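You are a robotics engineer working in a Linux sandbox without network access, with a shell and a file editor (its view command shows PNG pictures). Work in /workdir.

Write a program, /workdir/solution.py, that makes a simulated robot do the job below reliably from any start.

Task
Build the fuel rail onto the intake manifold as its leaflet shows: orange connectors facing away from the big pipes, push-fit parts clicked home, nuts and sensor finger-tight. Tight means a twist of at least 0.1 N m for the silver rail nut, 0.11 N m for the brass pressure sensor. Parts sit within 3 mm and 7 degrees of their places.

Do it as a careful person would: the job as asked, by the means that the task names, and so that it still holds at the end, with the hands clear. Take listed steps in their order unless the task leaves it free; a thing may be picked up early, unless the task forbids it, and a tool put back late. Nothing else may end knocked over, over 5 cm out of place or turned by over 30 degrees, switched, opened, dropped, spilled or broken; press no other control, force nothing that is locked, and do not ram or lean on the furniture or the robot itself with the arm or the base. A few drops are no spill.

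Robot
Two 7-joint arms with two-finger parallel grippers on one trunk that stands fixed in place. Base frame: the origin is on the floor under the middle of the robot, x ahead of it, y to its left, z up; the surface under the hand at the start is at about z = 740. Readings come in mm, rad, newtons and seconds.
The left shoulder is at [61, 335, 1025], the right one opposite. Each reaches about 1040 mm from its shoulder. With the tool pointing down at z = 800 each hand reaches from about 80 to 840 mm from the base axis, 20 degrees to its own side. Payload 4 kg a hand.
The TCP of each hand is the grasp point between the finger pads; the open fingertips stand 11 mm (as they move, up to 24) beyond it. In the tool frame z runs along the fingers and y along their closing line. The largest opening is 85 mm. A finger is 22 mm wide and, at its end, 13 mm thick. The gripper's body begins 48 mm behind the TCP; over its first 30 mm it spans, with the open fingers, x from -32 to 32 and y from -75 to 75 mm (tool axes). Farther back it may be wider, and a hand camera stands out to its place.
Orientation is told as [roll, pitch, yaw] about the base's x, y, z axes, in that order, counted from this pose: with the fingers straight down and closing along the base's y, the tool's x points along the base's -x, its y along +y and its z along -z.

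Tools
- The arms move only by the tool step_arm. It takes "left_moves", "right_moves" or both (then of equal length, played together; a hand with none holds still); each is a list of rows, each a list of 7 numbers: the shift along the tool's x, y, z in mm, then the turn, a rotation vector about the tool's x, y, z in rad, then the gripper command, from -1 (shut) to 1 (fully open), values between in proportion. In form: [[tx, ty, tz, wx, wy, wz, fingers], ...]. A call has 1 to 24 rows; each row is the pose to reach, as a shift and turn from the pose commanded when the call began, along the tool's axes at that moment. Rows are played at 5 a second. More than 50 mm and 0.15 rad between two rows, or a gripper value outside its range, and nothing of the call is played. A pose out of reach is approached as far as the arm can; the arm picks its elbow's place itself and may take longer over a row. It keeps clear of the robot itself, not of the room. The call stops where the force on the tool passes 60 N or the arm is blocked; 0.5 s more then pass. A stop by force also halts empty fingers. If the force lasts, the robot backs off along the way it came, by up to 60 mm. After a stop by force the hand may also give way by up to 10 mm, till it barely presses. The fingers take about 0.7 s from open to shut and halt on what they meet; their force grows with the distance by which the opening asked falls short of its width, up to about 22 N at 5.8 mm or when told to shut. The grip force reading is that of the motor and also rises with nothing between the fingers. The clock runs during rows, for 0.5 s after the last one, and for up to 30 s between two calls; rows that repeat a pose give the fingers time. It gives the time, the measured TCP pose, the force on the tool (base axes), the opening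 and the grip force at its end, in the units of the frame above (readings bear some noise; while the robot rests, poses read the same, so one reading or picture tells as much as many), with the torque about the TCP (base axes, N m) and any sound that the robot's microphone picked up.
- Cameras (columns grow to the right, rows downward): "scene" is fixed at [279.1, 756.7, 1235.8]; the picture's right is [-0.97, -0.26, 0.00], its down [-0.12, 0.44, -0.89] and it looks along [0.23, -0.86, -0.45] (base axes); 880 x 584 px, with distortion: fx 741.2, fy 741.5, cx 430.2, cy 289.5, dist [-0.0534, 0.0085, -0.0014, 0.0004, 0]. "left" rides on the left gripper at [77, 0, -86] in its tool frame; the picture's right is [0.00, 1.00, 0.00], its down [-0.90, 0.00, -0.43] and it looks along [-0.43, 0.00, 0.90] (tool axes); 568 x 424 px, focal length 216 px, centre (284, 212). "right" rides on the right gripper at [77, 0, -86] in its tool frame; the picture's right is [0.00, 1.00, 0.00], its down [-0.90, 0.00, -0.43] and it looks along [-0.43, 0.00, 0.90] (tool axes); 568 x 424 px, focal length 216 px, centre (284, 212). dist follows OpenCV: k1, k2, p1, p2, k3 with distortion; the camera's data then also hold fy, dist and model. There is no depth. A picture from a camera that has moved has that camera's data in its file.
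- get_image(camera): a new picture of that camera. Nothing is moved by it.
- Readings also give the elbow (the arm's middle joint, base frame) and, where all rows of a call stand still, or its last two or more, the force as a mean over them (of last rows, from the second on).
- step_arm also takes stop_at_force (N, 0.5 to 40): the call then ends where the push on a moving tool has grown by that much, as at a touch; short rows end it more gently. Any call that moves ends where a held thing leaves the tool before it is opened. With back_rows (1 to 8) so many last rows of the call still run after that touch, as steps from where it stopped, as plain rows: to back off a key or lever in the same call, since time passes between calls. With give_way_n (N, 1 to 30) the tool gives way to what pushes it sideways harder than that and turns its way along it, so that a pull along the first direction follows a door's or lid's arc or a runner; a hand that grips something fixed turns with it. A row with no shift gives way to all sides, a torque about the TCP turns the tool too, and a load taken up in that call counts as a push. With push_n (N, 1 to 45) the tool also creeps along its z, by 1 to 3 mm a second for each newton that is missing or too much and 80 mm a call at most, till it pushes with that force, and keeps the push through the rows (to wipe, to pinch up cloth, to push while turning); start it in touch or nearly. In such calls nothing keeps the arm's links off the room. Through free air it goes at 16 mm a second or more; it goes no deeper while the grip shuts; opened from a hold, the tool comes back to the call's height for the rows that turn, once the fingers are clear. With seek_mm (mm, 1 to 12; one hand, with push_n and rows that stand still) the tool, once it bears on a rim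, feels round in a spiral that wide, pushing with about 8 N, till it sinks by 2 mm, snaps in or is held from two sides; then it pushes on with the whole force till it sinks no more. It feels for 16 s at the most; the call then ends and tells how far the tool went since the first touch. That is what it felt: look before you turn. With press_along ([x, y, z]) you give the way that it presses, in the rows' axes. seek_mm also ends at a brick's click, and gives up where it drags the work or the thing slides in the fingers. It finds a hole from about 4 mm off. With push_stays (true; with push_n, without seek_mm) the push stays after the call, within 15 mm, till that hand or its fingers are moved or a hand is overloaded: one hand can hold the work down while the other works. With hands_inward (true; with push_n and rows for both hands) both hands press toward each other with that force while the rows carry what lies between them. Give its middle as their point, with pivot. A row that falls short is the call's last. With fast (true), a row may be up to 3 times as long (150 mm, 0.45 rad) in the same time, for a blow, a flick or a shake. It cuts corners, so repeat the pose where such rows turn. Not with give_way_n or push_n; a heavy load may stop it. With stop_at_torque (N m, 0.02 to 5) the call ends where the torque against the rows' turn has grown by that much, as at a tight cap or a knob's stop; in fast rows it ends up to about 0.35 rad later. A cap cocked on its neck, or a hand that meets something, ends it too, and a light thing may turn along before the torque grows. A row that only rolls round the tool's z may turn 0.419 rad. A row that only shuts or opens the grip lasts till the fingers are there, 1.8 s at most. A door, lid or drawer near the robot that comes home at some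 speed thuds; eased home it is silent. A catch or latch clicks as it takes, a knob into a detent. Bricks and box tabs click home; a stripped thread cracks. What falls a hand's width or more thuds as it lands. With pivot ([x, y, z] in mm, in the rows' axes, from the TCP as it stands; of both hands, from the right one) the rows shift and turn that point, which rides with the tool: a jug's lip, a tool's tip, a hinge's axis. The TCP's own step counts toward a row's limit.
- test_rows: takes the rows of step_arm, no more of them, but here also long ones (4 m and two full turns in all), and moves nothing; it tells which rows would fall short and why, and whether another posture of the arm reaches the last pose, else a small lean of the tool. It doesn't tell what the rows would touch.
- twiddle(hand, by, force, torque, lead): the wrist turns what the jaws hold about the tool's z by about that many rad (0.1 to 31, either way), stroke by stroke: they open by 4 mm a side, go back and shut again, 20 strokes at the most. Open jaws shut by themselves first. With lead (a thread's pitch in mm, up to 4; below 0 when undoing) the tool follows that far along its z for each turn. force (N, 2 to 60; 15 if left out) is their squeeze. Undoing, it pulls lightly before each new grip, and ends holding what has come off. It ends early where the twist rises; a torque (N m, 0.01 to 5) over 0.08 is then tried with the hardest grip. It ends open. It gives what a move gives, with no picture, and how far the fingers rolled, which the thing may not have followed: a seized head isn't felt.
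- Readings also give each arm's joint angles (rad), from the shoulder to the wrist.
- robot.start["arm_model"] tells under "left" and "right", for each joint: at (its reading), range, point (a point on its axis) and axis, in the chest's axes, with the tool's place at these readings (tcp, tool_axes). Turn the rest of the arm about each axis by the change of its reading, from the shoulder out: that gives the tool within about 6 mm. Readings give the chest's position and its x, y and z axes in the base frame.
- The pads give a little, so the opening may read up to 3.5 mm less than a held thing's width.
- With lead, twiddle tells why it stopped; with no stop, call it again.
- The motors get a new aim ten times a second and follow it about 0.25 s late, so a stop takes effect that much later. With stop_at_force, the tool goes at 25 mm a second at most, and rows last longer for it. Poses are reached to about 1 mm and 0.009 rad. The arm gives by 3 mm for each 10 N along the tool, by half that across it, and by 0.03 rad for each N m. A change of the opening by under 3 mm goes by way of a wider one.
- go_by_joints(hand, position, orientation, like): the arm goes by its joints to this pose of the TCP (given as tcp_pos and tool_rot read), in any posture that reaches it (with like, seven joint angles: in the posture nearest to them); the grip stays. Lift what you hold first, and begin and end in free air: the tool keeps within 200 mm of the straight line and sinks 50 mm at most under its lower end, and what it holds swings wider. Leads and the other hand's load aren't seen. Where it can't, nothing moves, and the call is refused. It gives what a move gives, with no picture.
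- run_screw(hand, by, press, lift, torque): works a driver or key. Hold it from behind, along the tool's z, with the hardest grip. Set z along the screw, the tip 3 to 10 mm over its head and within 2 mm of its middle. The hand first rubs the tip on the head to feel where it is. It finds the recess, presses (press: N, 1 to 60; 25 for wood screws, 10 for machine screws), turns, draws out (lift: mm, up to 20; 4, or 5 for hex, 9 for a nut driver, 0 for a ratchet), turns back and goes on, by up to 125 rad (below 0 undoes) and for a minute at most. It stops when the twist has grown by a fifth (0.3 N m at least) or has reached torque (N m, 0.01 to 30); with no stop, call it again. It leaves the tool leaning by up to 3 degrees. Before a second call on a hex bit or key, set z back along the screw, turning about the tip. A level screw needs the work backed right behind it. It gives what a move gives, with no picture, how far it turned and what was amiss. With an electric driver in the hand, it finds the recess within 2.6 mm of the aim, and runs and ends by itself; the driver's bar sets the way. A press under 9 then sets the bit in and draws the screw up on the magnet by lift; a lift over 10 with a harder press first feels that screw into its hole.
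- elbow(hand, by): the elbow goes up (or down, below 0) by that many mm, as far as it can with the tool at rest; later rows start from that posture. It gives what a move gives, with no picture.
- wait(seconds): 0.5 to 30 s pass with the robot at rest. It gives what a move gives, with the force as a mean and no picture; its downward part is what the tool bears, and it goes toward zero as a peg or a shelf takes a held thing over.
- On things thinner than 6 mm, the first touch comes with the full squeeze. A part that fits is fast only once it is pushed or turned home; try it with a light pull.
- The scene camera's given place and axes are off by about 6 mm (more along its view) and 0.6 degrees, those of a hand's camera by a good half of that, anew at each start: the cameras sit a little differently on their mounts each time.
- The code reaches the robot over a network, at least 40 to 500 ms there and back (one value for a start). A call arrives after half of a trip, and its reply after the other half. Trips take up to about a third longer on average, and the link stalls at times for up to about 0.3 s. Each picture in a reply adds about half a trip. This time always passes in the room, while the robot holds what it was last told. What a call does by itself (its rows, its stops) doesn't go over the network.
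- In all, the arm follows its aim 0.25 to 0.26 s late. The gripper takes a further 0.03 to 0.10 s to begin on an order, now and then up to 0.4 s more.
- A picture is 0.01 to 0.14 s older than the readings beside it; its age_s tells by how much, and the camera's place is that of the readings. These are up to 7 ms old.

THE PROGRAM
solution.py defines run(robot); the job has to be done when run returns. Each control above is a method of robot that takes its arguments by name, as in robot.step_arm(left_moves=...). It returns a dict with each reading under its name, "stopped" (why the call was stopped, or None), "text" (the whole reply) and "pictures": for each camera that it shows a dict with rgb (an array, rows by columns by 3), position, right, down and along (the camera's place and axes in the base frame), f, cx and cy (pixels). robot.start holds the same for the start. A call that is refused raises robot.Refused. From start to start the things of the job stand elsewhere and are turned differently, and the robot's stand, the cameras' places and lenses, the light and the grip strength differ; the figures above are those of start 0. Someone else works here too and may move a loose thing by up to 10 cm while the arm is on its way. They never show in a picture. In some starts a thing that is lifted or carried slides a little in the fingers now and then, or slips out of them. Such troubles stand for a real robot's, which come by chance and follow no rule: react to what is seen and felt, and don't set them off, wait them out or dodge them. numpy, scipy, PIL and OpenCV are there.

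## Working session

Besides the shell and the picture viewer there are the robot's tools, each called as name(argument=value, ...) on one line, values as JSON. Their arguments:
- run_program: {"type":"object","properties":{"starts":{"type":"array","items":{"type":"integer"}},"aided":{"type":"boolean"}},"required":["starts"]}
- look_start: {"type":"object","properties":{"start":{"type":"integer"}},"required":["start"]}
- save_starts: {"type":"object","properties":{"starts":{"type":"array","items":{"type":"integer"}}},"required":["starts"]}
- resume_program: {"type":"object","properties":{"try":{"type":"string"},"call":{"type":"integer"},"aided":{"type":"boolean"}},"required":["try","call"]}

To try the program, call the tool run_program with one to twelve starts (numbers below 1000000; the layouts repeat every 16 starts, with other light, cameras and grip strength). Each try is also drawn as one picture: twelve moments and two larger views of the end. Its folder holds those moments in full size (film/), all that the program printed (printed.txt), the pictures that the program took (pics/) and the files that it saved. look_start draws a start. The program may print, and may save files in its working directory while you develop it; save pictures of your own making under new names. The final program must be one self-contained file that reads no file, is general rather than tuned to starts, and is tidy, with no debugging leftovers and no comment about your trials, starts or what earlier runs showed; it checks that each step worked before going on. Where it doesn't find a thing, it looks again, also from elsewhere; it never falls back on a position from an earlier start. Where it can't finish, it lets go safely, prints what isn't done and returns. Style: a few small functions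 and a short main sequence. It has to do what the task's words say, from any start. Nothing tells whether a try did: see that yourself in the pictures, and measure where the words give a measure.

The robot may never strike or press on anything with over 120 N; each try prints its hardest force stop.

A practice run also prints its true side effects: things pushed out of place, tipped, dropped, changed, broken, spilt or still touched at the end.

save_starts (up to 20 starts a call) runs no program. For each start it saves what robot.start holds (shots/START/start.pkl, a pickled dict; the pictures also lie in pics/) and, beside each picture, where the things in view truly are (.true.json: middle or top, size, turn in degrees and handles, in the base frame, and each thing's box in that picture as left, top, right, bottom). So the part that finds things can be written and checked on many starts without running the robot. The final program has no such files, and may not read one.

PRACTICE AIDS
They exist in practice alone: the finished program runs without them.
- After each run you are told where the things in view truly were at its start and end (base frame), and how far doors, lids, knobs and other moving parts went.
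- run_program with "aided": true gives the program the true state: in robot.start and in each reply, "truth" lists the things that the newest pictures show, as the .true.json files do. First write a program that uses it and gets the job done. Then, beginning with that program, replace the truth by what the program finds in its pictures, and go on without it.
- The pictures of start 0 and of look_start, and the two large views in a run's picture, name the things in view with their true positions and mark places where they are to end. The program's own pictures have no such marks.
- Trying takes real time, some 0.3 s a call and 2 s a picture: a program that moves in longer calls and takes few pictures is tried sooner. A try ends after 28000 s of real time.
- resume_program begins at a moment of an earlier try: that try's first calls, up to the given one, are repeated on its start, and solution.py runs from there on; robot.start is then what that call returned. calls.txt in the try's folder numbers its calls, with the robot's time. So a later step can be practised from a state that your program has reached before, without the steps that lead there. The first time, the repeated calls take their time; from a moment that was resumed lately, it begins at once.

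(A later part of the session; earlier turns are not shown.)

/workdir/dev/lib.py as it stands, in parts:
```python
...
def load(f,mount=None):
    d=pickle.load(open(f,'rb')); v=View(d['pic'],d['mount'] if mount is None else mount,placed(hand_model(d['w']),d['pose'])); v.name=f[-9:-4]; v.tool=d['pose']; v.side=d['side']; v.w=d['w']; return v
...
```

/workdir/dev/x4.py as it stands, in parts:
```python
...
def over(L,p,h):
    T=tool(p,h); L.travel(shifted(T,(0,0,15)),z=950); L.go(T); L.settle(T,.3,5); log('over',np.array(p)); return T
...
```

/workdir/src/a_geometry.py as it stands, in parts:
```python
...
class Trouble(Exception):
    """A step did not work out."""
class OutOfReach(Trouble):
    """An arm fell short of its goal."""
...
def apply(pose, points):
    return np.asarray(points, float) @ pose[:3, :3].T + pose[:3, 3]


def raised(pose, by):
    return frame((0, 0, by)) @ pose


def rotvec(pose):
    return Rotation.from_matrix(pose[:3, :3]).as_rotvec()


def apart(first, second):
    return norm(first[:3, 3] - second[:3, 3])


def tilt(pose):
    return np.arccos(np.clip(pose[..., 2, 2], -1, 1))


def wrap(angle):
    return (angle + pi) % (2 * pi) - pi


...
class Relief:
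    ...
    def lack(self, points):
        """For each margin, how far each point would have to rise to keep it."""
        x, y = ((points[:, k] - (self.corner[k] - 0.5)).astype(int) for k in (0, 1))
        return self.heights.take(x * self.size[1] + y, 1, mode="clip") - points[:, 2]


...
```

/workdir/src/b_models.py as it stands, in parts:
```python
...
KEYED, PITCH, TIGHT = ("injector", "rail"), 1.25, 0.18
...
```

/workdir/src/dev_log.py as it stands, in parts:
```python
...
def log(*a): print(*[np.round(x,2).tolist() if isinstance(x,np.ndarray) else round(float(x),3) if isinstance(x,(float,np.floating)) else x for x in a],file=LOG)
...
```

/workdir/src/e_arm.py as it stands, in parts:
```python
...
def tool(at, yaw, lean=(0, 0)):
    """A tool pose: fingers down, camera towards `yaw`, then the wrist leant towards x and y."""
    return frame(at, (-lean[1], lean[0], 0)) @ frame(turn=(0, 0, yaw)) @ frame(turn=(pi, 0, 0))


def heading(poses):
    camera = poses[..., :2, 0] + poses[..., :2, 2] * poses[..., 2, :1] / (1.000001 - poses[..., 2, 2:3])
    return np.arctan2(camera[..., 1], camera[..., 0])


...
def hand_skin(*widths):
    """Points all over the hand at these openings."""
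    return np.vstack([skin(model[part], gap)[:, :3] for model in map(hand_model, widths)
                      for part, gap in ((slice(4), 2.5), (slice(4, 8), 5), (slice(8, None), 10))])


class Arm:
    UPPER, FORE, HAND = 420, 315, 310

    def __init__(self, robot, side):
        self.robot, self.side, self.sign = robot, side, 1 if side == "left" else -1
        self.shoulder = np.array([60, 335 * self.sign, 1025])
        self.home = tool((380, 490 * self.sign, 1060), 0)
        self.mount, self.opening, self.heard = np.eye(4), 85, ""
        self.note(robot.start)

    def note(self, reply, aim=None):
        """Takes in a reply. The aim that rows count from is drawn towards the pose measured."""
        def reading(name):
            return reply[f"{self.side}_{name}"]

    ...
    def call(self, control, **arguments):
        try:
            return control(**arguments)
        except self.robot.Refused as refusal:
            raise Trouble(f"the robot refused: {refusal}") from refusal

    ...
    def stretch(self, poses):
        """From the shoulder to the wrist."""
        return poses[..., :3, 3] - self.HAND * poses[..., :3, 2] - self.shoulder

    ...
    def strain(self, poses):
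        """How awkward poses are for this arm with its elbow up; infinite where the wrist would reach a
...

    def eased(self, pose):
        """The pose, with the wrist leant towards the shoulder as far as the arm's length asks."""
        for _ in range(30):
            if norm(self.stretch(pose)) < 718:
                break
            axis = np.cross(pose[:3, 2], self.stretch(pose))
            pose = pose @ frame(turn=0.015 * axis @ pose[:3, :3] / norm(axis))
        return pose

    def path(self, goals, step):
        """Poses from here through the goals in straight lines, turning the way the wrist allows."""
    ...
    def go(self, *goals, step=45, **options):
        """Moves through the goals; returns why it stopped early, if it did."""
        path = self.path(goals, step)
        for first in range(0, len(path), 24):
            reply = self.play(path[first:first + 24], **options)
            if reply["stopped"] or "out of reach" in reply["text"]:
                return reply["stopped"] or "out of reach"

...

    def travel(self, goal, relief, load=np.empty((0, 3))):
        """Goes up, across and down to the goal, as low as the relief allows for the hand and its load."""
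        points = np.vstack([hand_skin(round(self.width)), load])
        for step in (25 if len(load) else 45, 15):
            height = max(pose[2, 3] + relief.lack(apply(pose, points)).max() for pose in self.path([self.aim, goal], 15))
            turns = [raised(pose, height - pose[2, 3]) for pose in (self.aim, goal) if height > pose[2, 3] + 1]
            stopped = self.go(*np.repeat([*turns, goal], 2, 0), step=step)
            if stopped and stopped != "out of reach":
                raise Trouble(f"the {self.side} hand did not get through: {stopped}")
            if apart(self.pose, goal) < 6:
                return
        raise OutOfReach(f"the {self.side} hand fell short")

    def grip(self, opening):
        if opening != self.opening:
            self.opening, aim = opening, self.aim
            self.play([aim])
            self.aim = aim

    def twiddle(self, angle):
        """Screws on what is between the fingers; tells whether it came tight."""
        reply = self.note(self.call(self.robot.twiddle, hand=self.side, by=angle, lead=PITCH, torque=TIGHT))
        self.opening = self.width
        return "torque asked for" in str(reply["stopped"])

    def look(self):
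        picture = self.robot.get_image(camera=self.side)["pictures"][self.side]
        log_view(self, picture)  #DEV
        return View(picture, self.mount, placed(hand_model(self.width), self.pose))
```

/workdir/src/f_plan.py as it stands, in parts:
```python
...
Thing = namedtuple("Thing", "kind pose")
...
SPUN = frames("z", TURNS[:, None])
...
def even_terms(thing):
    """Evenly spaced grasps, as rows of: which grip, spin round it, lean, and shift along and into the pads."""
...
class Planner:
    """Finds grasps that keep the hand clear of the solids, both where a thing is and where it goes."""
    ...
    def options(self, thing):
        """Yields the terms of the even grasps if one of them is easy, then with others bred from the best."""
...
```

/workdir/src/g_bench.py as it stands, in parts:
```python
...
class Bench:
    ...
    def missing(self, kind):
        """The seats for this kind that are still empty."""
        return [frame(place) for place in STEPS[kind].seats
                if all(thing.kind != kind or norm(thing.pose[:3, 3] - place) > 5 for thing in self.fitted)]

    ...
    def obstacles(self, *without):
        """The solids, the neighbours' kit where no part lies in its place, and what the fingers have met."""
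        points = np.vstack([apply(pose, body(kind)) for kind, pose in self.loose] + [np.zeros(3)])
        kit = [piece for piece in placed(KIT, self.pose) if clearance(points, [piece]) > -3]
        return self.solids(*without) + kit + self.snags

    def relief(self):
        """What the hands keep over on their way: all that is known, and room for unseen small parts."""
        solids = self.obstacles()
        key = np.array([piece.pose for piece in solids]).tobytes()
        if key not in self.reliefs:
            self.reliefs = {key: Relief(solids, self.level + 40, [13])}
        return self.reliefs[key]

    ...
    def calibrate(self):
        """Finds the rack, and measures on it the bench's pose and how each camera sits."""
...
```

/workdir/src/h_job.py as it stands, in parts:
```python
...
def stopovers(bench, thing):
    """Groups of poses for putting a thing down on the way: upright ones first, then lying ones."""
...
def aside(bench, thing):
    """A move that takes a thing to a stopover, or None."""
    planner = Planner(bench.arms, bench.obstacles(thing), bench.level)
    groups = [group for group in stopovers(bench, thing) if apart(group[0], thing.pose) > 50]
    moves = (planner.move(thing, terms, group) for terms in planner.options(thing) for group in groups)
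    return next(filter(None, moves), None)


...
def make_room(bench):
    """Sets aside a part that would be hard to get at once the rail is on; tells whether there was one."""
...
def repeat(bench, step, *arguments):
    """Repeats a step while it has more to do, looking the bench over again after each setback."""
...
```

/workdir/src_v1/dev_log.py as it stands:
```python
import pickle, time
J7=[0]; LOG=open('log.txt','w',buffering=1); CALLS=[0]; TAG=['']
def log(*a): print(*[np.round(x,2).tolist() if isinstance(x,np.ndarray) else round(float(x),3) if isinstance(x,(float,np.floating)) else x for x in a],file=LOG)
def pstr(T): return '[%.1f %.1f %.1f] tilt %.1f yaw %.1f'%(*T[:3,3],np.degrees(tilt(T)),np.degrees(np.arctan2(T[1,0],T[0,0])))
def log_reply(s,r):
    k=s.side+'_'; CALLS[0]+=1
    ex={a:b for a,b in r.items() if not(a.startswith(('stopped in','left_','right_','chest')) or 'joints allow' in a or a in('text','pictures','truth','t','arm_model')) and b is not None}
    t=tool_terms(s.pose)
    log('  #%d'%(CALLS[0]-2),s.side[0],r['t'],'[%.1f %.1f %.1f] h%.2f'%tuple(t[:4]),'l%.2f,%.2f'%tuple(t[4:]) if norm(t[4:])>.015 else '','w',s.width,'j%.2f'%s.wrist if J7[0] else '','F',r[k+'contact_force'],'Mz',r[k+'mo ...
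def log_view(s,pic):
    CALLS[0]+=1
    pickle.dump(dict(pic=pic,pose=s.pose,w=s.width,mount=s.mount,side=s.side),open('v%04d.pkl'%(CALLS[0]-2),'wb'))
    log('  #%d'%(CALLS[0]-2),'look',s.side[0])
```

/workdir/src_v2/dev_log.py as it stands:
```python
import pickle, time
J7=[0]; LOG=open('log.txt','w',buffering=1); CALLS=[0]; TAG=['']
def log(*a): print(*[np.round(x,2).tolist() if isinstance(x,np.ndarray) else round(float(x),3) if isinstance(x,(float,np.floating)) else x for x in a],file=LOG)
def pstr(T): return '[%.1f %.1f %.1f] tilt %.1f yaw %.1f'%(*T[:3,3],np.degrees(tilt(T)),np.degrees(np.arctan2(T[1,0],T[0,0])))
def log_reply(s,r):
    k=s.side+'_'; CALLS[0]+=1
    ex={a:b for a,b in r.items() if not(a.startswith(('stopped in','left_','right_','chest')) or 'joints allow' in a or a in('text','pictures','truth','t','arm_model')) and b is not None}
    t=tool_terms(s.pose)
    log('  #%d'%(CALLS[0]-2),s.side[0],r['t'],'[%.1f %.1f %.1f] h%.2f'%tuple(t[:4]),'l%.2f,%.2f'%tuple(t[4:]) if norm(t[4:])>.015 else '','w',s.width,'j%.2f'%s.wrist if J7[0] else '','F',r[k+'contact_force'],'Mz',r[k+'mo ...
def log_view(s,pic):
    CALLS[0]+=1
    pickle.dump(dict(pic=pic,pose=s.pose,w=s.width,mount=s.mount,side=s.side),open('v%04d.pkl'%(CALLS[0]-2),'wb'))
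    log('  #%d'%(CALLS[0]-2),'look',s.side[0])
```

```bash
cd /workdir && cat src/h_job.py src/dev_log.py mk.sh lg.sh dev/x_post.py dev/x_rail.py dev/p2.py dev/par.sh
```

```text
# ---------------------------------------------------------------- routes

def stopovers(bench, thing):
    """Groups of poses for putting a thing down on the way: upright ones first, then lying ones."""
    kind, solids = thing.kind, bench.obstacles(thing)
    if kind == "rail":
        poses = [frame(-pull * bench.pose[:3, 0]) @ thing.pose for pull in (45, 35, 25, 15)]
        return [[pose] for pose in poses if clearance(apply(pose, body(kind)), solids) > 1.5]
    spots, places = apply(bench.pose, list(product((-85, -65), range(-190, 220, 20), [5]))), []
    merit = distances(spots, solids).min(0).clip(None, 60) - abs(spots[:, 1]) / 20
    for _ in range(3):
        places.append(spots[merit.argmax(), :2])
        merit[norm(spots[:, :2] - places[-1], axis=1) < 90] = -np.inf
    rolls = (0, pi) if kind == "injector" else TURNS
    groups = [[(*place, yaw, 0, 0) for yaw in TURNS] for place in places if kind != "injector"]
    groups += [[(*place, yaw, RESTS[kind][-1], roll) for roll in rolls]
               for place in places for yaw in pi / 4 * np.array([2, 6, 3, 5])]
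    groups = [resting(kind, np.array(group), bench.level) for group in groups]
    groups = [group for group in groups if clearance(apply(group[0], body(kind)), solids) > 8]
    holes = [bench.pose @ frame((0, y, RACK_TOP - 10)) for y in RACK_HOLES if kind == "injector"]
    rack = [hole @ turn for hole in holes if clearance(apply(hole, (0, 0, 55)), solids) > 15 for turn in SPUN[::2]]
    return [rack] + groups if rack else groups


def route(bench, thing):
    """The moves that bring a thing to a seat by the fewest stopovers, or None."""
    def moves(thing, terms, count):
        if count == 1:
            last = planner.move(thing, terms[terms[:, 0] == 0] if thing.kind in KEYED else terms, seats)
            return last and [last]
        for group in groups:
            if (count == 2 or tilt(group[0]) > 0.1) and (move := planner.move(thing, terms, group)):
                there = Thing(thing.kind, move.goal)
                if rest := moves(there, even_terms(there), count - 1):
                    return [move] + rest

    turns = SPUN[:1] if thing.kind in KEYED else SPUN
    seats = [bench.manifold @ seat @ turn for seat in bench.missing(thing.kind) for turn in turns]
    planner, groups = Planner(bench.arms, bench.obstacles(thing), bench.level), stopovers(bench, thing)
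    routes = []
    for found in filter(None, (moves(thing, terms, count) for terms in planner.options(thing) for count in (1, 2, 3))):
        routes.append(found)
        if found[0].tightness < 0.5:
            break
    return min(routes, key=lambda found: found[0].tightness + 0.3 * len(found), default=None)


def aside(bench, thing):
    """A move that takes a thing to a stopover, or None."""
    planner = Planner(bench.arms, bench.obstacles(thing), bench.level)
    groups = [group for group in stopovers(bench, thing) if apart(group[0], thing.pose) > 50]
    moves = (planner.move(thing, terms, group) for terms in planner.options(thing) for group in groups)
    return next(filter(None, moves), None)


def difficulty(bench, thing, solids):
    planner = Planner(bench.arms, solids, bench.level)
    return planner.difficulty(thing, next(planner.options(thing)))


def blockers(bench, thing):
    """The loose parts without which the thing would be much easier to take, the nearest first."""
    def gap(other):
        return distances(apply(thing.pose, body(thing.kind)), pieces_of([other])).min()

    close = sorted((other for other in bench.but(thing) if other.kind in PARTS and gap(other) < 60), key=gap)
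    aim = difficulty(bench, thing, bench.obstacles(thing)) - 0.7
    if not close or difficulty(bench, thing, bench.obstacles(thing, *close)) > aim:
        return []
    return [other for other in close if difficulty(bench, thing, bench.obstacles(thing, other)) < aim] or close


# ---------------------------------------------------------------- handling

# Rounds of small sideways offsets at which a thing is tried in its hole.
NUDGES = [[(0, 0)] * 2 + [(r * np.cos(a), r * np.sin(a)) for a in np.arange(count) * 2 * pi / count + r]
          for r, count in ((0.9, 4), (1.7, 7), (2.6, 9))]


def take(bench, thing, move):
    """Picks the thing up; returns its pose in the tool's frame."""
    arm, at = move.arm, thing.pose @ move.hold
    log("TAKE", thing.kind, arm.side, move.width, "lean", np.degrees(pi - tilt(at)), np.degrees(pi - tilt(move.goal @ move.hold)), "T", move.tightness, pstr(move.goal))  #DEV
    bench.set_fingers(arm, min(move.width + SPARE, 85))
    bench.travel(arm, raised(at, 45))
    arm.feel(raised(at, 8), 4)
    if arm.feel(at, 4, 2) > 2.5:
        bench.snags += placed(hand_model(arm.width)[:2], raised(arm.pose, -25))
        raise Trouble(f"the fingers met something beside the {thing.kind}")
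    arm.grip(0)
    if not move.width - 5 < arm.width < move.width + 2.5:
        raise Trouble(f"the fingers did not shut on the {thing.kind}")
    held = inv(move.hold)
    held[[0, 2], 3] += (inv(arm.pose) @ at)[[0, 2], 3]
    if arm.feel(raised(arm.aim, 30), 15) < -8:
        raise Trouble(f"the {thing.kind} is stuck")
    bench.loose, bench.snags = bench.but(thing), []
    return held


def carry(bench, arm, kind, held, pose):
    """Brings the held thing to the pose and looks at it; returns how it sits in the fingers by then."""
    width = arm.width
    bench.travel(arm, pose @ inv(held), apply(held, body(kind)))
    if arm.width < max(width - 5, 4):
        raise Trouble(f"the {kind} slipped out")
    view = arm.look()
    about = frame(apply(arm.pose, (0, 0, 18)), rotvec(arm.pose))
    doubt = np.array([1, 1, 1, 0.03, 0.02, 0.02] if kind == "rail" else [0.5, 0.1, 4, 0.005, 0.08, 0.005])
    seen, agreement = refine(MODELS[kind], arm.pose @ held, [view], doubt, about, view.hand[:8], (6, 4, 2, 1.5))
    change = inv(about) @ seen @ inv(arm.pose @ held) @ about
    log("  inhand", change[:3, 3], np.degrees(rotvec(change)), agreement)  #DEV
    is_in_full_view = kind in KEYED and held[2, 2] < -0.9
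    has_slid = norm(change[:3, 3]) > 2 or norm(rotvec(change)) > 0.08
    return inv(arm.pose) @ seen if (is_in_full_view or has_slid) and agreement > 0.35 else held, view


def enter(bench, arm, kind, held, pose, entry, inside):
    """Brings the held thing to `entry` above the pose and lowers it, pecking round until it gets below
    `inside`. Returns the tool's pose for where it went in."""
    is_seat = bench.is_by_seat(Thing(kind, pose))
    for nudges in NUDGES:
        held, view = carry(bench, arm, kind, held, raised(pose, entry + 8))
        if is_seat:
            seat = inv(bench.manifold) @ pose
            bench.follow_manifold([view], view.hand[:8] + placed(MODELS[kind], arm.pose @ held))
            pose = bench.manifold @ seat
        height = entry
        for nudge in nudges:
            goal = frame((*nudge, 0)) @ pose @ inv(held)
            arm.go(raised(goal, height + 2))
            height = arm.feel(raised(goal, -1), 3, 1.5 if entry < 30 else 2.5) - 1
            log("  peck", np.array(nudge), height, (arm.pose @ held - pose)[:2, 3])  #DEV
            if height < inside:
                return goal
            arm.go(raised(arm.aim, 3))
    raise Trouble(f"the {kind} found no way in")


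def let_go(arm, width):
    arm.grip(min(width + SPARE, 85))
    arm.feel(arm.aim @ BACK, 10)


def put_down(bench, kind, held, move):
    """Puts the held thing down; an injector in the rack then drops to the bottom of its hole."""
    entry = Relief(bench.obstacles(), bench.level, [1]).lack(apply(move.goal, body(kind))).max(initial=2)
    enter(bench, move.arm, kind, held, move.goal, entry, 6)
    let_go(move.arm, move.width)
    thing = Thing(kind, move.goal.copy())
    if kind == "injector" and tilt(thing.pose) < 0.1 and not bench.is_by_seat(thing):
        thing.pose[2, 3] = bench.level + RACK_TOP - 22
    bench.loose.append(thing)


def press(bench, arm, spot):
    """Pushes on a spot with the shut fingertips, harder each time, till something clicks."""
    ends = np.array([tool(spot + (0, 0, fingertip(0)), yaw) for yaw in heading(arm.pose) + TURNS[::2]])
    planner = Planner([arm], [piece for piece in bench.obstacles() if clearance(spot, [piece]) > 4], bench.level)
    best, _ = cheapest(arm.strain(ends) + 0.3 * abs(wrap(TURNS[::2])), lambda k: planner.tightness(ends[k], 0))
    bench.set_fingers(arm, 0)
    bench.travel(arm, raised(ends[best or 0], 30))
    for force in (18, 28, 40):
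        if not arm.has_clicked():
            height = arm.feel(raised(ends[best or 0], -20), force, 2) - 20
            log("  press", height, arm.heard)  #DEV
    arm.go(raised(ends[best or 0], 30))


def screw(arm, kind, pose, height):
    """Turns the part, which stands this high over its seat, by its flats; tells whether it came tight."""
    spot, width, depth, _ = GRIPS[kind][0]
    at = tool(apply(pose @ spot, (0, 0, fingertip(width) - depth)), arm.bearing(arm.pose))
    arm.grip(width + SPARE)
    if tilt(arm.pose) < pi - 0.1:
        arm.go(raised(arm.aim, 25), raised(at, height + 25))
    for stint in range(4):
        arm.feel(raised(at, max(height - stint * 4 * PITCH, 3)), 5)
        if arm.twiddle(4 * 2 * pi):
            log("  tight at", arm.pose[2, 3] - at[2, 3])  #DEV
            return True
    return False


def install(bench, kind, held, move):
    """Fits the held thing to its seat and checks that it is there and fast."""
    arm, (_, entry, inside, fastening), seat = move.arm, STEPS[kind], inv(bench.manifold) @ move.goal
    arm.heard = ""
    goal = enter(bench, arm, kind, held, move.goal, entry, inside)
    is_fast = fastening != "thread" or screw(arm, kind, bench.manifold @ seat, arm.pose[2, 3] - goal[2, 3])
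    for force in (8, 12):
        if fastening == "click" and not arm.has_clicked():
            height = arm.feel(raised(goal, -6), force, 1.5) - 6
            log("  push", height)  #DEV
    let_go(arm, move.width)
    if fastening == "click" and not arm.has_clicked():
        bench.loose.append(Thing(kind, bench.manifold @ seat))
        press(bench, arm, apply(bench.manifold @ seat, (0, 0, 10 if kind == "rail" else body(kind)[:, 2].max())))
        bench.loose.pop()
        is_fast = arm.has_clicked()
    if not (bench.inspect(arm, kind, seat) and is_fast):
        raise Trouble(f"the {kind} is not home")
    bench.loose.pop()
    bench.fitted.append(Thing(kind, seat))


def set_aside(bench, thing):
    """Moves a thing to a stopover; tells whether there was a way."""
    move = aside(bench, thing)
    if move:
        thing = bench.examine(thing, move.arm, heading(thing.pose @ move.hold))
        move = aside(bench, thing)
    if move:
        log("ASIDE", thing.kind)  #DEV
        put_down(bench, thing.kind, take(bench, thing, move), move)
    return bool(move)


# ---------------------------------------------------------------- the job

def make_room(bench):
    """Sets aside a part that would be hard to get at once the rail is on; tells whether there was one."""
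    built = pieces_of((kind, bench.manifold @ frame(place))
                      for kind in ("spacer", "injector", "rail") for place in STEPS[kind].seats)
    for thing in bench.loose:
        if thing.kind not in ("spacer", "grommet", "rail") and near(middle(*thing), built, 130):
            later = difficulty(bench, thing, bench.obstacles(*bench.loose) + built)
            if later > 1.2 and later > difficulty(bench, thing, bench.obstacles(thing)) + 0.7:
                return set_aside(bench, thing)
    return False


def advance(bench, kind):
    """Makes the next move towards fitting a part of this kind; tells whether any is still missing."""
    things = [thing for thing in reversed(bench.loose) if thing.kind == kind]
    if not things:
        raise Trouble(f"no {kind} is in sight")
    plans = ((thing, route(bench, thing)) for thing in sorted(things, key=lambda thing: tilt(thing.pose) > 0.3))
    thing, moves = next((plan for plan in plans if plan[1]), (things[0], None))
    if moves:
        thing = bench.examine(thing, moves[0].arm, heading(thing.pose @ moves[0].hold))
        moves = route(bench, thing)
    if (not moves or moves[0].tightness > 0.5) and any(set_aside(bench, other) for other in blockers(bench, thing)):
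        return True
    if not moves:
        bench.snags = []
        raise Trouble(f"there is no way to move the {kind}")
    held = take(bench, thing, moves[0])
    try:
        (install if len(moves) == 1 else put_down)(bench, kind, held, moves[0])
    except Trouble:
        if moves[0].arm.is_holding():
            moves[0].arm.feel(raised(moves[0].arm.aim, 30), 25)
            put_down(bench, kind, held, moves[0]._replace(goal=thing.pose))
        raise
    return bool(bench.missing(kind))


def free_hands(bench):
    """Lowers what a hand still holds till it touches, lets go and draws back."""
    for arm in bench.arms:
        if arm.is_holding():
            arm.go(raised(arm.aim, bench.level - arm.pose[2, 3]), step=5, stop_at_force=3)
        if not arm.is_parked():
            arm.grip(min(arm.width + SPARE, 85))
            arm.go(arm.aim @ BACK, step=5, stop_at_force=10)


def repeat(bench, step, *arguments):
    """Repeats a step while it has more to do, looking the bench over again after each setback."""
    setbacks, is_in_doubt = 0, False
    for _ in range(40):
        try:
            if is_in_doubt:
                free_hands(bench)
                bench.survey(25 * (-1) ** setbacks)
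            is_in_doubt = False
            if not step(bench, *arguments):
                return
        except Trouble as trouble:
            setbacks, is_in_doubt = setbacks + 1, True
            log("TROUBLE", trouble)  #DEV
            if setbacks > 5:
                raise
    raise Trouble("the work made no headway")


def run(robot):
    bench = Bench(robot)
    try:
        bench.calibrate()
        repeat(bench, Bench.survey)
        repeat(bench, make_room)
        for kind in STEPS:
            repeat(bench, advance, kind)
    except Trouble as trouble:
        print(f"Stopped: {trouble}. Not fitted:", ", ".join(kind for kind in STEPS for _ in bench.missing(kind)))
        with suppress(Trouble):
            free_hands(bench)
    for arm in bench.arms:
        with suppress(Trouble):
            bench.travel(arm, arm.home)
import pickle, time
J7=[0]; LOG=open('log.txt','w',buffering=1); JOINTS=open('joints.txt','w',buffering=1); CALLS=[0]; TAG=['']
def log(*a): print(*[np.round(x,2).tolist() if isinstance(x,np.ndarray) else round(float(x),3) if isinstance(x,(float,np.floating)) else x for x in a],file=LOG)
def pstr(T): return '[%.1f %.1f %.1f] tilt %.1f yaw %.1f'%(*T[:3,3],np.degrees(tilt(T)),np.degrees(np.arctan2(T[1,0],T[0,0])))
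def log_reply(s,r):
    k=s.side+'_'; CALLS[0]+=1
    ex={a:b for a,b in r.items() if not(a.startswith(('stopped in','left_','right_','chest')) or 'joints allow' in a or a in('text','pictures','truth','t','arm_model')) and b is not None}
    t=tool_terms(s.pose)
    log('  #%d'%(CALLS[0]-2),s.side[0],r['t'],'[%.1f %.1f %.1f] h%.2f'%tuple(t[:4]),'l%.2f,%.2f'%tuple(t[4:]) if norm(t[4:])>.015 else '','w',s.width,'F',r[k+'contact_force'],*(('M',r[k+'moment']) if J7[0] else ('Mz',r[k+'moment'][2])),ex or '')
    print(CALLS[0]-2,s.sign,*s.pose[:3].ravel().round(3),*r[k+'joint angles'],*r[k+'elbow'],file=JOINTS)
def log_view(s,pic):
    CALLS[0]+=1
    pickle.dump(dict(pic=pic,pose=s.pose,w=s.width,mount=s.mount,side=s.side),open('v%04d.pkl'%(CALLS[0]-2),'wb'))
    log('  #%d'%(CALLS[0]-2),'look',s.side[0])
#!/bin/bash
# mk.sh extra.py... : dev build of solution.py
cat src/[a-y]_*.py src/dev_log.py "$@" > solution.py; python3 -m py_compile solution.py && rm -rf __pycache__
#!/bin/bash
# lg.sh run [from] [width]: compact log
tail -n +${2:-1} runs/$1*/log.txt | sed -E "s/; the commanded pose[^\"']*//g; s/stopped in row ([0-9]+) \((left|right) hand\): the force on the tool changed by as much as was asked/STOP\1/; s/, 'stopped in row.*//; s/'stopped': //; s/ Mz -?0\.0[012]? / /; s/F \[-?[01]\.[0-9], -?[01]\.[0-9], -?[01]\.[0-9]\]//; s/, /,/g; s/  +/ /g" | cut -c1-${3:-260}

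def run(robot):
    rng=np.random.default_rng(int(robot.start['pictures']['scene']['rgb'].sum()))
    arms=[Arm(robot,'left'),Arm(robot,'right')]; Q={}
    _n=Arm.note
    def note(self,r,aim=None): Q[self.side]=np.array(r[self.side+'_joint angles']); Q['e']=r[self.side+'_elbow']; return _n(self,r,aim)
    Arm.note=note
    for a in arms[::-1]: a.go(a.home,a.home); log('HOME',a.side,Q[a.side]); a.q0=Q[a.side]
    for a in arms:
        for n in range(22):
            while True:
                p=(rng.uniform(260,485),rng.uniform(-150,330),860); d=rng.uniform(pi/3,5*pi/3); L,cam=[(.52,0),(.52,pi),(.785,0),(.785,pi),(1.05,pi),(1.05,pi)][rng.integers(6)]
                V,T=tool(p,d+cam),tool(p,d+cam,(L*np.cos(d),L*np.sin(d)))
                def ok(P): return 300<norm(a.stretch(P))<710 and abs(wrap(heading(P)-a.bearing(P)))<2.75-.4*(pi-tilt(P)) and a.bearing(P)*a.sign>-1.2
                if ok(T) and ok(V): break
            s0=a.go(raised(V,30),V); q0=Q[a.side]; t0=time.time()
            s1=a.go(T,T); q1=Q[a.side]; e=Q['e']; err=norm(rotvec(inv(T)@a.pose))
            s2=a.go(V,V); q2=Q[a.side]
            log('TRIAL',a.side,np.array(p[:2]),d,L,cam,float(a.strain(T)),'|',s0,s1,s2,err,q0,q1,q2)
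            if q2[5]<0 or abs(q2[4])>1.7 or s2:
                a.go(raised(a.aim,100)); s=a.go(a.home,a.home); log('ATHOME',s,Q[a.side])
                if Q[a.side][5]<0 or abs(Q[a.side][4])>1.7 or s:
                    try: a.note(robot.go_by_joints(hand=a.side,position=a.home[:3,3].tolist(),orientation=[0,0,0],like=a.q0.tolist())); log('RESTORED',Q[a.side])
                    except robot.Refused as r: log('REFUSED',r)
        a.go(raised(a.aim,100)); a.go(a.home,a.home)

_install=install
def install(bench,kind,held,move):
    if kind!='rail': return _install(bench,kind,held,move)
    arm=move.arm; seat=inv(bench.manifold)@move.goal; J7[0]=1
    T=[(0,0,0)]*4+[(1.2,0,0),(-1.2,0,0),(0,1.2,0),(0,-1.2,0),(0,0,.012),(0,0,-.012),(0,2,0),(2,0,0)]
    for n,(x,y,a) in enumerate(T):
        held,view=carry(bench,arm,kind,held,raised(bench.manifold@seat,29))
        bench.follow_manifold([view],view.hand[:8]+placed(RAIL,arm.pose@held))
        pose=bench.manifold@seat; goal=pose@frame((x,y,0),(0,0,a))@inv(held)
        arm.go(raised(goal,23))
        for h in (16,7):
            height=arm.feel(raised(goal,h),3,1.5)+h
            off=inv(pose)@arm.pose@held
            log('TRIAL',n,[x,y,a],'h',height,'studs',(apply(off,[(-96,34,0),(96,34,0)])-[(-96,34,0),(96,34,0)]),arm.heard)
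            if height>h+1.2: break
        v=arm.look()
        arm.feel(raised(goal,28),10)
    raise Done()
class Done(Exception): pass
def run(robot):
    bench=Bench(robot)
    bench.calibrate(); repeat(bench,Bench.survey)
    try:
        for kind in ('spacer','rail'): repeat(bench,advance,kind)
    except Done: pass
exec(open('/workdir/dev/lib.py').read())
def log_reply(*a): pass
class R: start={f'{s}_{k}':v for s in('left','right') for k,v in dict(tcp_pos=(400,0,1000),tool_rot=(0,0,0),gripper_width=85,**{'joint angles':[0]*7}).items()}
def mstr(p,mv):
    a,b=p@mv.hold,mv.goal@mv.hold
    return '%s%d %.0f>%.0f%s'%(mv.arm.side[0],mv.width,180-np.degrees(tilt(a)),180-np.degrees(tilt(b)),' T%.1f'%mv.tightness if mv.tightness>.5 else '')
def offline(s):
    B=Bench(R); vs,B.pose=survey(s); sv=vs[6:12]+vs[17:]; f='/workdir/dev/w%d.pkl'%s
    if os.path.exists(f): B.manifold,L=pickle.load(open(f,'rb')); B.loose=[Thing(*t) for t in L]; return B
    B.find_manifold(sv); B.find_rail(sv)
    for kind in ("injector", "damper", "sensor", "spacer", "cap", "grommet", "nut"): B.find_parts(kind,sv)
    pickle.dump((B.manifold,[tuple(t) for t in B.loose]),open(f,'wb')); return B
FITS=[]
def log(*a):
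    FITS.append(a)
    if a[0] in('ASIDE','TROUBLE'): OUT.append(' '.join(map(str,a)))
Bench.examine=lambda self,thing,*a: thing
def take(bench,thing,move):
    bench.loose=bench.but(thing); OUT.append(thing.kind[:3]+' '+mstr(thing.pose,move))
def put_down(bench,kind,held,move): bench.loose.append(Thing(kind,raised(move.goal,-12*(kind=='injector' and tilt(move.goal)<.1)))); OUT[-1]+='~'
def install(bench,kind,held,move):
    bench.fitted.append(Thing(kind,inv(bench.manifold)@move.goal))
    if OUT[-1].endswith(' 0>0'): OUT.pop()
for s in map(int,sys.argv[1:]):
    OUT=[]; t0=time.time(); FITS.clear(); B=offline(s); print('S',s,'%.0fs'%(time.time()-t0),len(B.loose),' '.join('%s%.2f'%(a[-2][:3],a[-1]) for a in FITS if a[-1]<.5))
    while make_room(B): pass
    for kind in STEPS:
        try:
            for n in range(20):
                advance(B,kind)
                if not B.missing(kind): break
            else: raise Trouble('loop')
        except Trouble as e:
            OUT.append('NONE %s %s'%(e,[pstr(inv(B.pose)@t.pose) for t in B.loose if t.kind==kind])); B.fitted+=[Thing(kind,p) for p in B.missing(kind)]; B.loose=[o for o in B.loose if o.kind!=kind]
    print('   ','; '.join(OUT),'%.0fs'%(time.time()-t0))
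python3 -u dev/$1 0 1 2 3 4 5 6 7 > /tmp/o1 2>&1 & python3 -u dev/$1 8 9 10 11 12 13 14 15 > /tmp/o2 2>&1; wait; cat /tmp/o1 /tmp/o2
```

```bash
cd /workdir && ls runs | tail -12; grep -h "HOME\|RESTORED\|REFUSED" runs/019_start*/log.txt | cut -c1-200 | head -70; grep -h TRIAL runs/019_start*/log.txt | head -5; grep -h TRIAL runs/019_start*/log.txt | wc -l
```

```text
018_start0
018_start11
018_start12
018_start7
019_start10
019_start19
019_start20
019_start23
019_start26
019_start3
019_start4
019_start7
HOME right [-0.76, 0.14, -0.34, 1.67, 0.05, 1.34, 0.42]
HOME left [-0.44, 0.12, 0.03, 1.68, -0.01, 1.34, 0.48]
HOME right [-0.79, 0.14, -0.38, 1.67, 0.06, 1.34, 0.41]
HOME left [-0.41, 0.12, 0.07, 1.69, -0.01, 1.34, 0.48]
HOME right [-0.39, 0.12, 0.1, 1.69, -0.02, 1.33, 0.49]
HOME left [-0.46, 0.12, 0.01, 1.68, -0.0, 1.33, 0.46]
HOME right [-0.48, 0.13, -0.02, 1.68, 0.0, 1.34, 0.47]
HOME left [-0.34, 0.12, 0.15, 1.69, -0.02, 1.33, 0.49]
HOME right [-0.58, 0.13, -0.13, 1.68, 0.02, 1.34, 0.44]
HOME left [-0.49, 0.12, -0.03, 1.68, 0.0, 1.34, 0.47]
HOME right [-0.54, 0.13, -0.08, 1.67, 0.01, 1.34, 0.46]
HOME left [-0.5, 0.12, -0.03, 1.68, 0.0, 1.34, 0.47]
HOME right [-0.39, 0.12, 0.09, 1.68, -0.01, 1.34, 0.49]
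HOME left [-0.36, 0.12, 0.12, 1.68, -0.02, 1.34, 0.49]
HOME right [-0.38, 0.12, 0.1, 1.68, -0.01, 1.34, 0.49]
HOME left [-0.75, 0.14, -0.33, 1.67, 0.04, 1.34, 0.41]
TRIAL left [334.75, 4.5] 2.592 0.52 3.142 inf | None None None 0.002 [0.59, 0.56, -0.4, 1.83, 0.29, 0.82, -0.59] [1.58, 0.44, 0.72, 2.37, 1.0, -0.09, -1.46] [0.49, 0.58, -0.55, 1.84, 0.4, 0.83, -0.7]
TRIAL left [456.91, 185.18] 2.313 0.52 0 inf | None None None 0.005 [0.51, 0.51, 0.22, 1.86, -0.15, 0.79, -2.52] [-0.38, 0.47, -0.63, 2.29, -0.78, 0.07, -1.69] [0.57, 0.51, 0.32, 1.87, -0.22, 0.79, -2.45]
TRIAL left [465.54, 99.87] 4.443 0.52 0 0.065 | None None None 0.006 [0.05, 0.71, -0.74, 1.7, 0.56, 0.96, 0.84] [0.53, 0.82, -0.49, 1.51, 0.78, 1.36, 0.54] [0.07, 0.7, -0.72, 1.69, 0.55, 0.96, 0.85]
TRIAL left [470.18, 56.91] 4.302 1.05 3.142 0.376 | None None None 0.007 [0.63, 0.62, 0.07, 1.61, -0.05, 0.91, -1.7] [1.26, 1.1, 0.46, 1.25, 0.46, 1.45, -2.29] [0.63, 0.63, 0.07, 1.61, -0.05, 0.9, -1.7]
TRIAL left [429.36, 157.21] 3.689 1.05 3.142 inf | None None None 0.004 [0.35, 0.48, -0.11, 1.92, 0.07, 0.75, -1.05] [1.64, 0.9, 0.7, 2.22, 1.11, 0.59, -2.74] [0.21, 0.5, -0.32, 1.9, 0.22, 0.77, -1.19]
352
```

```bash
cd /workdir && cat > dev/a19.py <<'E'
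import re,glob,numpy as np
rows=[]
for f in glob.glob('runs/019_start*/log.txt'):
    for l in open(f):
        if not l.startswith('TRIAL'): continue
        a,b=l.split('|'); side=a.split()[1]
        L=[eval(x) for x in re.findall(r'\[[^\]]*\]',l)]
        t=a.split(']')[1].split(); st=b.split('[')[0].split()
        rows.append(dict(side=side,p=L[0],d=float(t[0]),L=float(t[1]),cam=float(t[2]),strain=float(t[3]),stops=st[:-1],err=float(st[-1]),q0=np.array(L[1]),q1=np.array(L[2]),q2=np.array(L[3])))
print(len(rows),'inf',sum(r['strain']==np.inf for r in rows))
for r in rows:
    if r['stops']!=['None']*3 or r['err']>.012 or abs(r['q2']-r['q0']).max()>.6: print(r['side'],r['p'],r['d'],r['L'],r['cam'],r['strain'],r['stops'],r['err'],r['q0'],r['q1'],r['q2'])
q1=np.array([r['q1'] for r in rows]); print(q1.min(0),q1.max(0)); print((q1[:,5]<0).sum())
E
python3 dev/a19.py
```

```text
352 inf 112
right [453.51, -65.84] 3.039 1.05 3.142 inf ['None', 'None', 'None'] 0.004 [ 0.67  0.59  0.12  1.69 -0.08  0.87 -0.62] [ 0.6   0.98 -0.79  2.27  1.88  1.63 -2.88] [-0.08  1.   -1.26  1.66  1.    1.26 -1.51]
left [413.99, -80.28] 2.788 0.785 3.142 inf ['None', 'None', 'None'] 0.002 [ 0.87  0.72  0.03  1.43 -0.02  1.   -0.48] [ 1.68  0.73  0.75  2.14 -0.56 -0.17 -0.28] [ 1.22  0.78  0.64  1.44 -0.49  1.08 -0.13]
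right [454.57, -82.59] 2.788 1.05 3.142 inf ['None', 'None', 'None'] 0.005 [ 0.77  0.59  0.32  1.72 -0.22  0.87 -0.71] [ 1.56  0.86  0.56  2.14  1.33  0.66 -2.79] [ 0.25  0.64 -0.48  1.7   0.36  0.89 -1.22]
[-1.16  0.38 -1.91  0.62 -1.71 -0.94 -2.92] [1.75 1.94 1.2  2.38 2.65 1.99 2.54]
45
```

```bash
cd /workdir && grep -n -A12 "def strain" src_v2/e_arm.py; cat dev/lib.py; cat dev/v.py
```

```text
63:    def strain(self, poses):
64-        """How awkward poses are for this arm; infinite where they are out of reach."""
65-        length, bearing = norm(self.stretch(poses), axis=-1), self.bearing(poses)
66-        twist = abs(wrap(heading(poses) - bearing))
67-        within = (length > 300) & (length < 710) & (twist < 2.75 - 0.4 * (pi - tilt(poses))) & (bearing * self.sign > -1.2)
68-        return np.where(within, 0.04 * twist ** 2 + ((length - 480) / 400) ** 2, np.inf)
69-
70-    def path(self, goals, step):
71-        """Tool terms from here through the goals in straight lines, turning the way the wrist allows."""
72-        def unwound(pose, middle):
73-            terms = tool_terms(pose)
74-            terms[3] = middle + wrap(terms[3] - middle)
75-            return terms
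import sys,glob,re,pickle,json,time,os
os.environ['OMP_NUM_THREADS']='1'
SRC=sorted(f for f in glob.glob('/workdir/src/[a-y]_*.py'))
for f in SRC: exec(compile(open(f).read(),f,'exec'))
def log(*a): print(*[np.round(x,2).tolist() if isinstance(x,np.ndarray) else round(float(x),3) if isinstance(x,(float,np.floating)) else x for x in a])
def pstr(T): return '[%.1f %.1f %.1f] tilt %.1f yaw %.1f'%(*T[:3,3],np.degrees(tilt(T)),np.degrees(np.arctan2(T[1,0],T[0,0])))
def load(f,mount=None):
    d=pickle.load(open(f,'rb')); v=View(d['pic'],d['mount'] if mount is None else mount,placed(hand_model(d['w']),d['pose'])); v.name=f[-9:-4]; v.tool=d['pose']; v.side=d['side']; v.w=d['w']; return v
def survey(s):
    d=glob.glob('/workdir/runs/009_start%d'%s)+glob.glob('/workdir/runs/010_start%d'%s); d=d[0]
    fs=sorted(glob.glob(d+'/v*.pkl')); M={}
    for f in fs:
        p=pickle.load(open(f,'rb')); M[p['side']]=p['mount']
    vs=[load(f,M[pickle.load(open(f,'rb'))['side']]) for f in fs]
    l=[x for x in open(d+'/log.txt') if x.startswith('mount')][-1]
    b=list(map(float,re.findall(r'\[([^\]]*)\] tilt',l)[0].split()))
    return vs,frame(b)
def truth(s):
    seen={}
    for c in ['scene','left','right']:
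        for t in json.load(open(f'/workdir/shots/{s}/pics/000_{c}.true.json'))['things']: seen[(t['name'],tuple(t['centre']))]=t
    return list(seen.values())
def draw(v,items,sc=2,box=None):
    im=cv2.resize(np.ascontiguousarray(v.rgb[:,:,::-1]),None,fx=sc,fy=sc,interpolation=cv2.INTER_CUBIC)
    for pieces in items:
        e=np.vstack([outline(p,v.eye) for p in pieces])[:,:3]; e=e[~hidden(e,v.eye,pieces)]
        for u in (v.project(e)+.5)*sc-.5:
            if abs(u).max()<5000: cv2.circle(im,tuple((u*16).round().astype(int)),10,(255,0,255),-1,cv2.LINE_AA,4)
    if box is not None:
        c,r=box; c=(v.project(np.array(c,float))*sc).astype(int); r=int(r*sc)
        im=cv2.getRectSubPix(im,(2*r,2*r),(float(c[0]),float(c[1])))
    cv2.putText(im,getattr(v,'name',''),(3,12),0,0.45,(0,255,255),1)
    return im
def sheet(ims,cols,name='s'):
    H=max(i.shape[0] for i in ims);W=max(i.shape[1] for i in ims)
    ims=[np.pad(i,((0,H-i.shape[0]),(0,W-i.shape[1]),(0,0))) for i in ims]
    while len(ims)%cols: ims.append(ims[0]*0)
    cv2.imwrite('/workdir/pics/'+name+'.png',np.vstack([np.hstack(ims[i:i+cols]) for i in range(0,len(ims),cols)]))
exec(open('/workdir/dev/lib.py').read())
# v.py run scale cols n[@half] ... : crops round the fingertips (or @x,y,z,half)
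d=glob.glob('/workdir/runs/'+sys.argv[1]+'*')[0]; sc=float(sys.argv[2]); ims=[]
for a in sys.argv[4:]:
    n,_,c=a.partition('@'); v=load(d+'/v%04d.pkl'%int(n)); c=list(map(float,c.split(','))) if c else None
    ims.append(draw(v,[],sc,None if not c else (apply(v.tool,(0,0,35)) if len(c)==1 else c[:3],c[-1])))
sheet(ims,int(sys.argv[3]))
```

```bash
cd /workdir && cp -r src src_v3 && python3 - <<'E'
import re
p='src/e_arm.py'; s=open(p).read()
a=s.index('    def strain(self'); b=s.index('    def eased(')
s=s[:a]+'''    def strain(self, poses):
        """How awkward poses are for this arm; infinite where they are out of reach."""
        length, bearing = norm(self.stretch(poses), axis=-1), self.bearing(poses)
        twist = abs(wrap(heading(poses) - bearing))
        within = (length > 300) & (length < 710) & (bearing * self.sign > -1.2)
        within &= twist < 2.75 - 0.4 * (pi - tilt(poses))
        return np.where(within, 0.04 * twist ** 2 + ((length - 480) / 400) ** 2 + ((length - 500) / 260) ** 4, np.inf)

'''+s[b:]
a=s.index('    def travel(self'); b=s.index('    def grip(')
s=s[:a]+'''    def travel(self, goal, relief, load=np.empty((0, 3))):
        """Goes up, across and down to the goal, as low as the relief allows for the hand and its load.
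        The hand crosses upright, since a leaning one may flip the wrist over."""
        points = np.vstack([hand_skin(round(self.width)), load])
        for step in (25 if len(load) else 45, 15):
            way = [self.aim, goal]
            if apart(*way) > 60 or norm(rotvec(inv(self.aim) @ goal)) > 0.2:
                way[1:1] = [tool(pose[:3, 3], heading(pose)) for pose in way if tilt(pose) < pi - 0.25]
            height = max(pose[2, 3] + relief.lack(apply(pose, points)).max() for pose in self.path(way, 15))
            if height > min(pose[2, 3] for pose in way) + 1:
                way = [raised(pose, max(height - pose[2, 3], 0)) for pose in way] + [goal]
            stopped = self.go(*np.repeat(way, 2, 0), step=step)
            if stopped and stopped != "out of reach":
                raise Trouble(f"the {self.side} hand did not get through: {stopped}")
            if apart(self.pose, goal) < 6:
                return
            if self.joints[5] < 0 or abs(self.joints[4]) > 1.7:
                self.unwind()
        raise OutOfReach(f"the {self.side} hand fell short")

    def unwind(self):
        """Goes home and takes the usual posture there."""
        self.go(raised(self.aim, self.home[2, 3] - self.aim[2, 3]))
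        self.go(self.home)
        self.note(self.call(self.robot.go_by_joints, hand=self.side, position=self.home[:3, 3].tolist(),
                            orientation=[0, 0, 0], like=self.POSTURE))

'''+s[b:]
open(p,'w').write(s)
E
grep -n "wrist" src/*.py
```

```text
src/b_models.py:104:    """The hand in its tool frame: pads, fingers, knuckles, outer links, body, wrist and camera."""
src/e_arm.py:4:    """A tool pose: fingers down, camera towards `yaw`, then the wrist leant towards x and y."""
src/e_arm.py:43:        self.width, self.wrist = reading("gripper_width"), reading("joint angles")[6]
src/e_arm.py:69:        """From the shoulder to the wrist."""
src/e_arm.py:84:        """The pose, with the wrist leant towards the shoulder as far as the arm's length asks."""
src/e_arm.py:93:        """Poses from here through the goals in straight lines, turning the way the wrist allows."""
src/e_arm.py:99:        path = [unwound(self.aim, self.bearing(self.aim) - self.sign * self.wrist)]
src/e_arm.py:133:        The hand crosses upright, since a leaning one may flip the wrist over."""
```

```bash
cd /workdir && python3 - <<'E'
p='src/e_arm.py'; s=open(p).read()
s=s.replace('''            if height > min(pose[2, 3] for pose in way) + 1:
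                way = [raised(pose, max(height - pose[2, 3], 0)) for pose in way] + [goal]
            stopped = self.go(*np.repeat(way, 2, 0), step=step)
''','''            way = [raised(pose, max(height - pose[2, 3], 0)) for pose in way] + [goal]
            corners = [pose for last, pose in zip([self.aim, *way], way) if norm(pose - last) > 0.05]
            stopped = self.go(*np.repeat(corners, 2, 0), step=step)
'''.replace('corners','turns'))
s=s.replace('self.width, self.wrist = reading("gripper_width"), reading("joint angles")[6]','self.width, self.joints = reading("gripper_width"), reading("joint angles")')
s=s.replace('self.sign * self.wrist)]','self.sign * self.joints[6])]')
s=s.replace('''    UPPER, FORE, HAND = 420, 315, 310
''','''    HAND, POSTURE = 310, [-0.45, 0.12, 0, 1.68, 0, 1.34, 0.47]
''')
open(p,'w').write(s)
p='src/h_job.py'; s=open(p).read()
a=s.index('def route(bench'); b=s.index('def aside(')
s=s[:a]+'''def effort(moves):
    return sum(move.tightness + 0.3 for move in moves) if moves else np.inf


def route(bench, thing):
    """The moves that bring a thing to a seat with the least effort, or none."""
    def extend(moves, thing, terms, count):
        """Tries to finish these moves with so many more."""
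        if count == 1 and thing.kind in KEYED:
            terms = terms[terms[:, 0] == 0]
        for goals in [seats] if count == 1 else [group for group in groups if count == 2 or tilt(group[0]) > 0.1]:
            if is_roomy() or (effort(moves) if moves else 0) + 0.3 * count > effort(best) - 0.15:
                return
            move = planner.move(thing, terms, goals)
            if move and count > 1:
                there = Thing(thing.kind, move.goal)
                extend([*moves, move], there, even_terms(there), count - 1)
            elif move and effort([*moves, move]) < effort(best) - 0.15:
                best[:] = [*moves, move]

    def is_roomy():
        return best and max(move.tightness for move in best) < 0.5

    turns = SPUN[:1] if thing.kind in KEYED else SPUN
    seats = [bench.manifold @ seat @ turn for seat in bench.missing(thing.kind) for turn in turns]
    planner, groups, best = Planner(bench.arms, bench.obstacles(thing), bench.level), stopovers(bench, thing), []
    for terms in planner.options(thing):
        for count in (1, 2, 3):
            extend([], thing, terms, count)
        if is_roomy():
            break
    return best


'''+s[b:]
open(p,'w').write(s)
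p='dev/p2.py'; s=open(p).read()
s=s.replace("    while make_room(B): pass\n","    for n in range(6):\n        if not make_room(B): break\n    OUT.append('|')\n")
open(p,'w').write(s)
E
./mk.sh dev/x_rail.py; (timeout 560 bash dev/par.sh p2.py; true)
```

```text
S 0 2s 17 
    |; inj r17 0>3~; inj r17 30>60~; inj l76 18>16~; inj r17 30>60~; inj r17 29>60~; inj l17 45>45~; cap r16 15>15 36s
S 1 1s 17 
    ASIDE injector; inj r76 1>0~; |; spa r18 15>15; gro l18 36>15; inj l17 15>15; inj l17 30>60~; inj r17 1>3~; inj l17 30>60~; inj l17 44>45~; dam l34 44>10~; dam r34 35>45; sen l25 15>15; cap l16 29>60 28s
S 2 1s 17 
    |; gro r18 15>15; inj r76 21>21~; inj r17 30>60~; inj l17 44>45~; inj l17 29>60~; inj l17 29>60~; rai l20 30>30; cap l16 5>5 40s
S 3 1s 17 
    |; spa l18 15>15; inj l12 1>2~; inj r17 45>45~; inj l10 1>1~; inj l17 45>45~; inj l17 44>45~; inj l17 0>2~; inj r17 30>60~; rai l20 15>16 34s
S 4 2s 16 
    |; inj r17 26>42~; inj l17 1>2~; inj l17 45>45~; inj l17 29>60~; inj r17 30>60~; rai l20 11>11; NONE no nut is in sight []; dam l34 60>40~; dam l34 20>60; cap l16 3>4~; cap r16 41>45 42s
S 5 2s 17 
    |; inj l76 13>15~; inj r17 30>60~; inj l17 29>60~; inj l17 45>45~; inj r17 1>3~; inj r17 30>60~; cap r16 24>24 32s
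S 6 2s 17 
    |; inj r10 2>3~; inj r17 45>45~; inj l76 3>0~; inj r17 45>45~; inj l17 29>60~; inj r76 2>0~; inj r17 45>45~; dam r34 60>40~; dam r34 35>45; cap r16 23>20 30s
S 7 1s 17 
    |; inj l76 3>0~; inj r17 30>60~; inj l76 7>7~; inj r17 30>60~; inj r17 29>60~; inj r17 44>45~; cap l16 15>15 29s
S 8 2s 17 
    |; gro r18 15>15; inj l17 44>45~; inj l17 29>60~; inj r76 2>0~; inj r17 45>45~; inj r17 1>4~; inj l17 30>60~; rai l20 15>15; nut l15 24>24; dam r34 10>10~; dam r34 20>60 50s
S 9 1s 17 
    ASIDE injector; inj l17 14>7~; |; inj r17 30>60~; inj l17 29>60~; inj r12 1>2~; inj r17 30>60~; inj l17 29>60~; dam l34 24>10~; dam r34 35>45; cap r16 15>15 30s
S 10 1s 17 
    |; ASIDE injector; inj l17 5>4~; inj l17 45>45~; inj l17 2>2~; inj l17 45>45~; inj l17 29>60~; inj r17 29>60~; rai l20 15>15; nut r15 15>15; cap r16 15>15 81s
S 11 2s 17 
    |; inj l17 15>15; inj l17 0>1~; inj r17 45>45~; inj r17 1>3~; inj r17 30>60~; inj l17 1>2~; inj r17 30>60~; rai l20 15>16 30s
S 12 2s 17 
    |; gro r18 15>15; inj r76 5>0~; inj l17 30>60~; inj r76 14>15~; inj l17 30>60~; inj l76 13>15~; inj l17 30>60~; inj l17 48>45~; cap l16 15>15 31s
S 13 1s 17 
    |; spa l18 15>15; inj l17 29>60~; inj l17 0>2~; inj r17 30>60~; inj l17 29>60~; inj l17 29>60~; inj r17 15>15; rai l20 0>1; dam r34 15>15; sen r25 10>10~; sen r25 40>60; cap r16 1>1; cap r18 7>9~; cap r16 41>45 41s
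S 14 1s 17 
    ASIDE nut; nut r15 0>0~; |; ASIDE injector; inj r17 45>45 T0.8~; inj l17 29>60~; inj l17 1>3~; inj r17 30>60~; inj r17 0>2~; inj r17 30>60~; cap l16 31>30 43s
S 15 1s 17 
    |; ASIDE injector; inj l17 11>60~; inj l17 44>45~; inj l17 30>60~; inj r17 30>60~; rai r20 19>19~; rai r20 33>33; cap r16 15>15; cap l16 15>15 171s
```

```bash
cd /workdir
python3 - <<'E'
p='dev/x_rail.py'; s=open(p).read()
s=s.replace("    bench.calibrate(); repeat","""    a=bench.arms[1]; a.go(a.home,a.home)
    try:
        a.note(robot.go_by_joints(hand=a.side,position=a.home[:3,3].tolist(),orientation=[0,0,0],like=[-.45,.12,0,1.68,3.0,-1.34,-2.67])); log('FLIPPED',a.joints)
        a.go(tool((450,-200,1000),0)); log('AT',a.joints); a.unwind(); log('UNWOUND',a.joints)
    except Exception as e: log('EXC',e)
    bench.calibrate(); repeat""")
open(p,'w').write(s)
E
./mk.sh dev/x_rail.py
```

```text
(no output)
```

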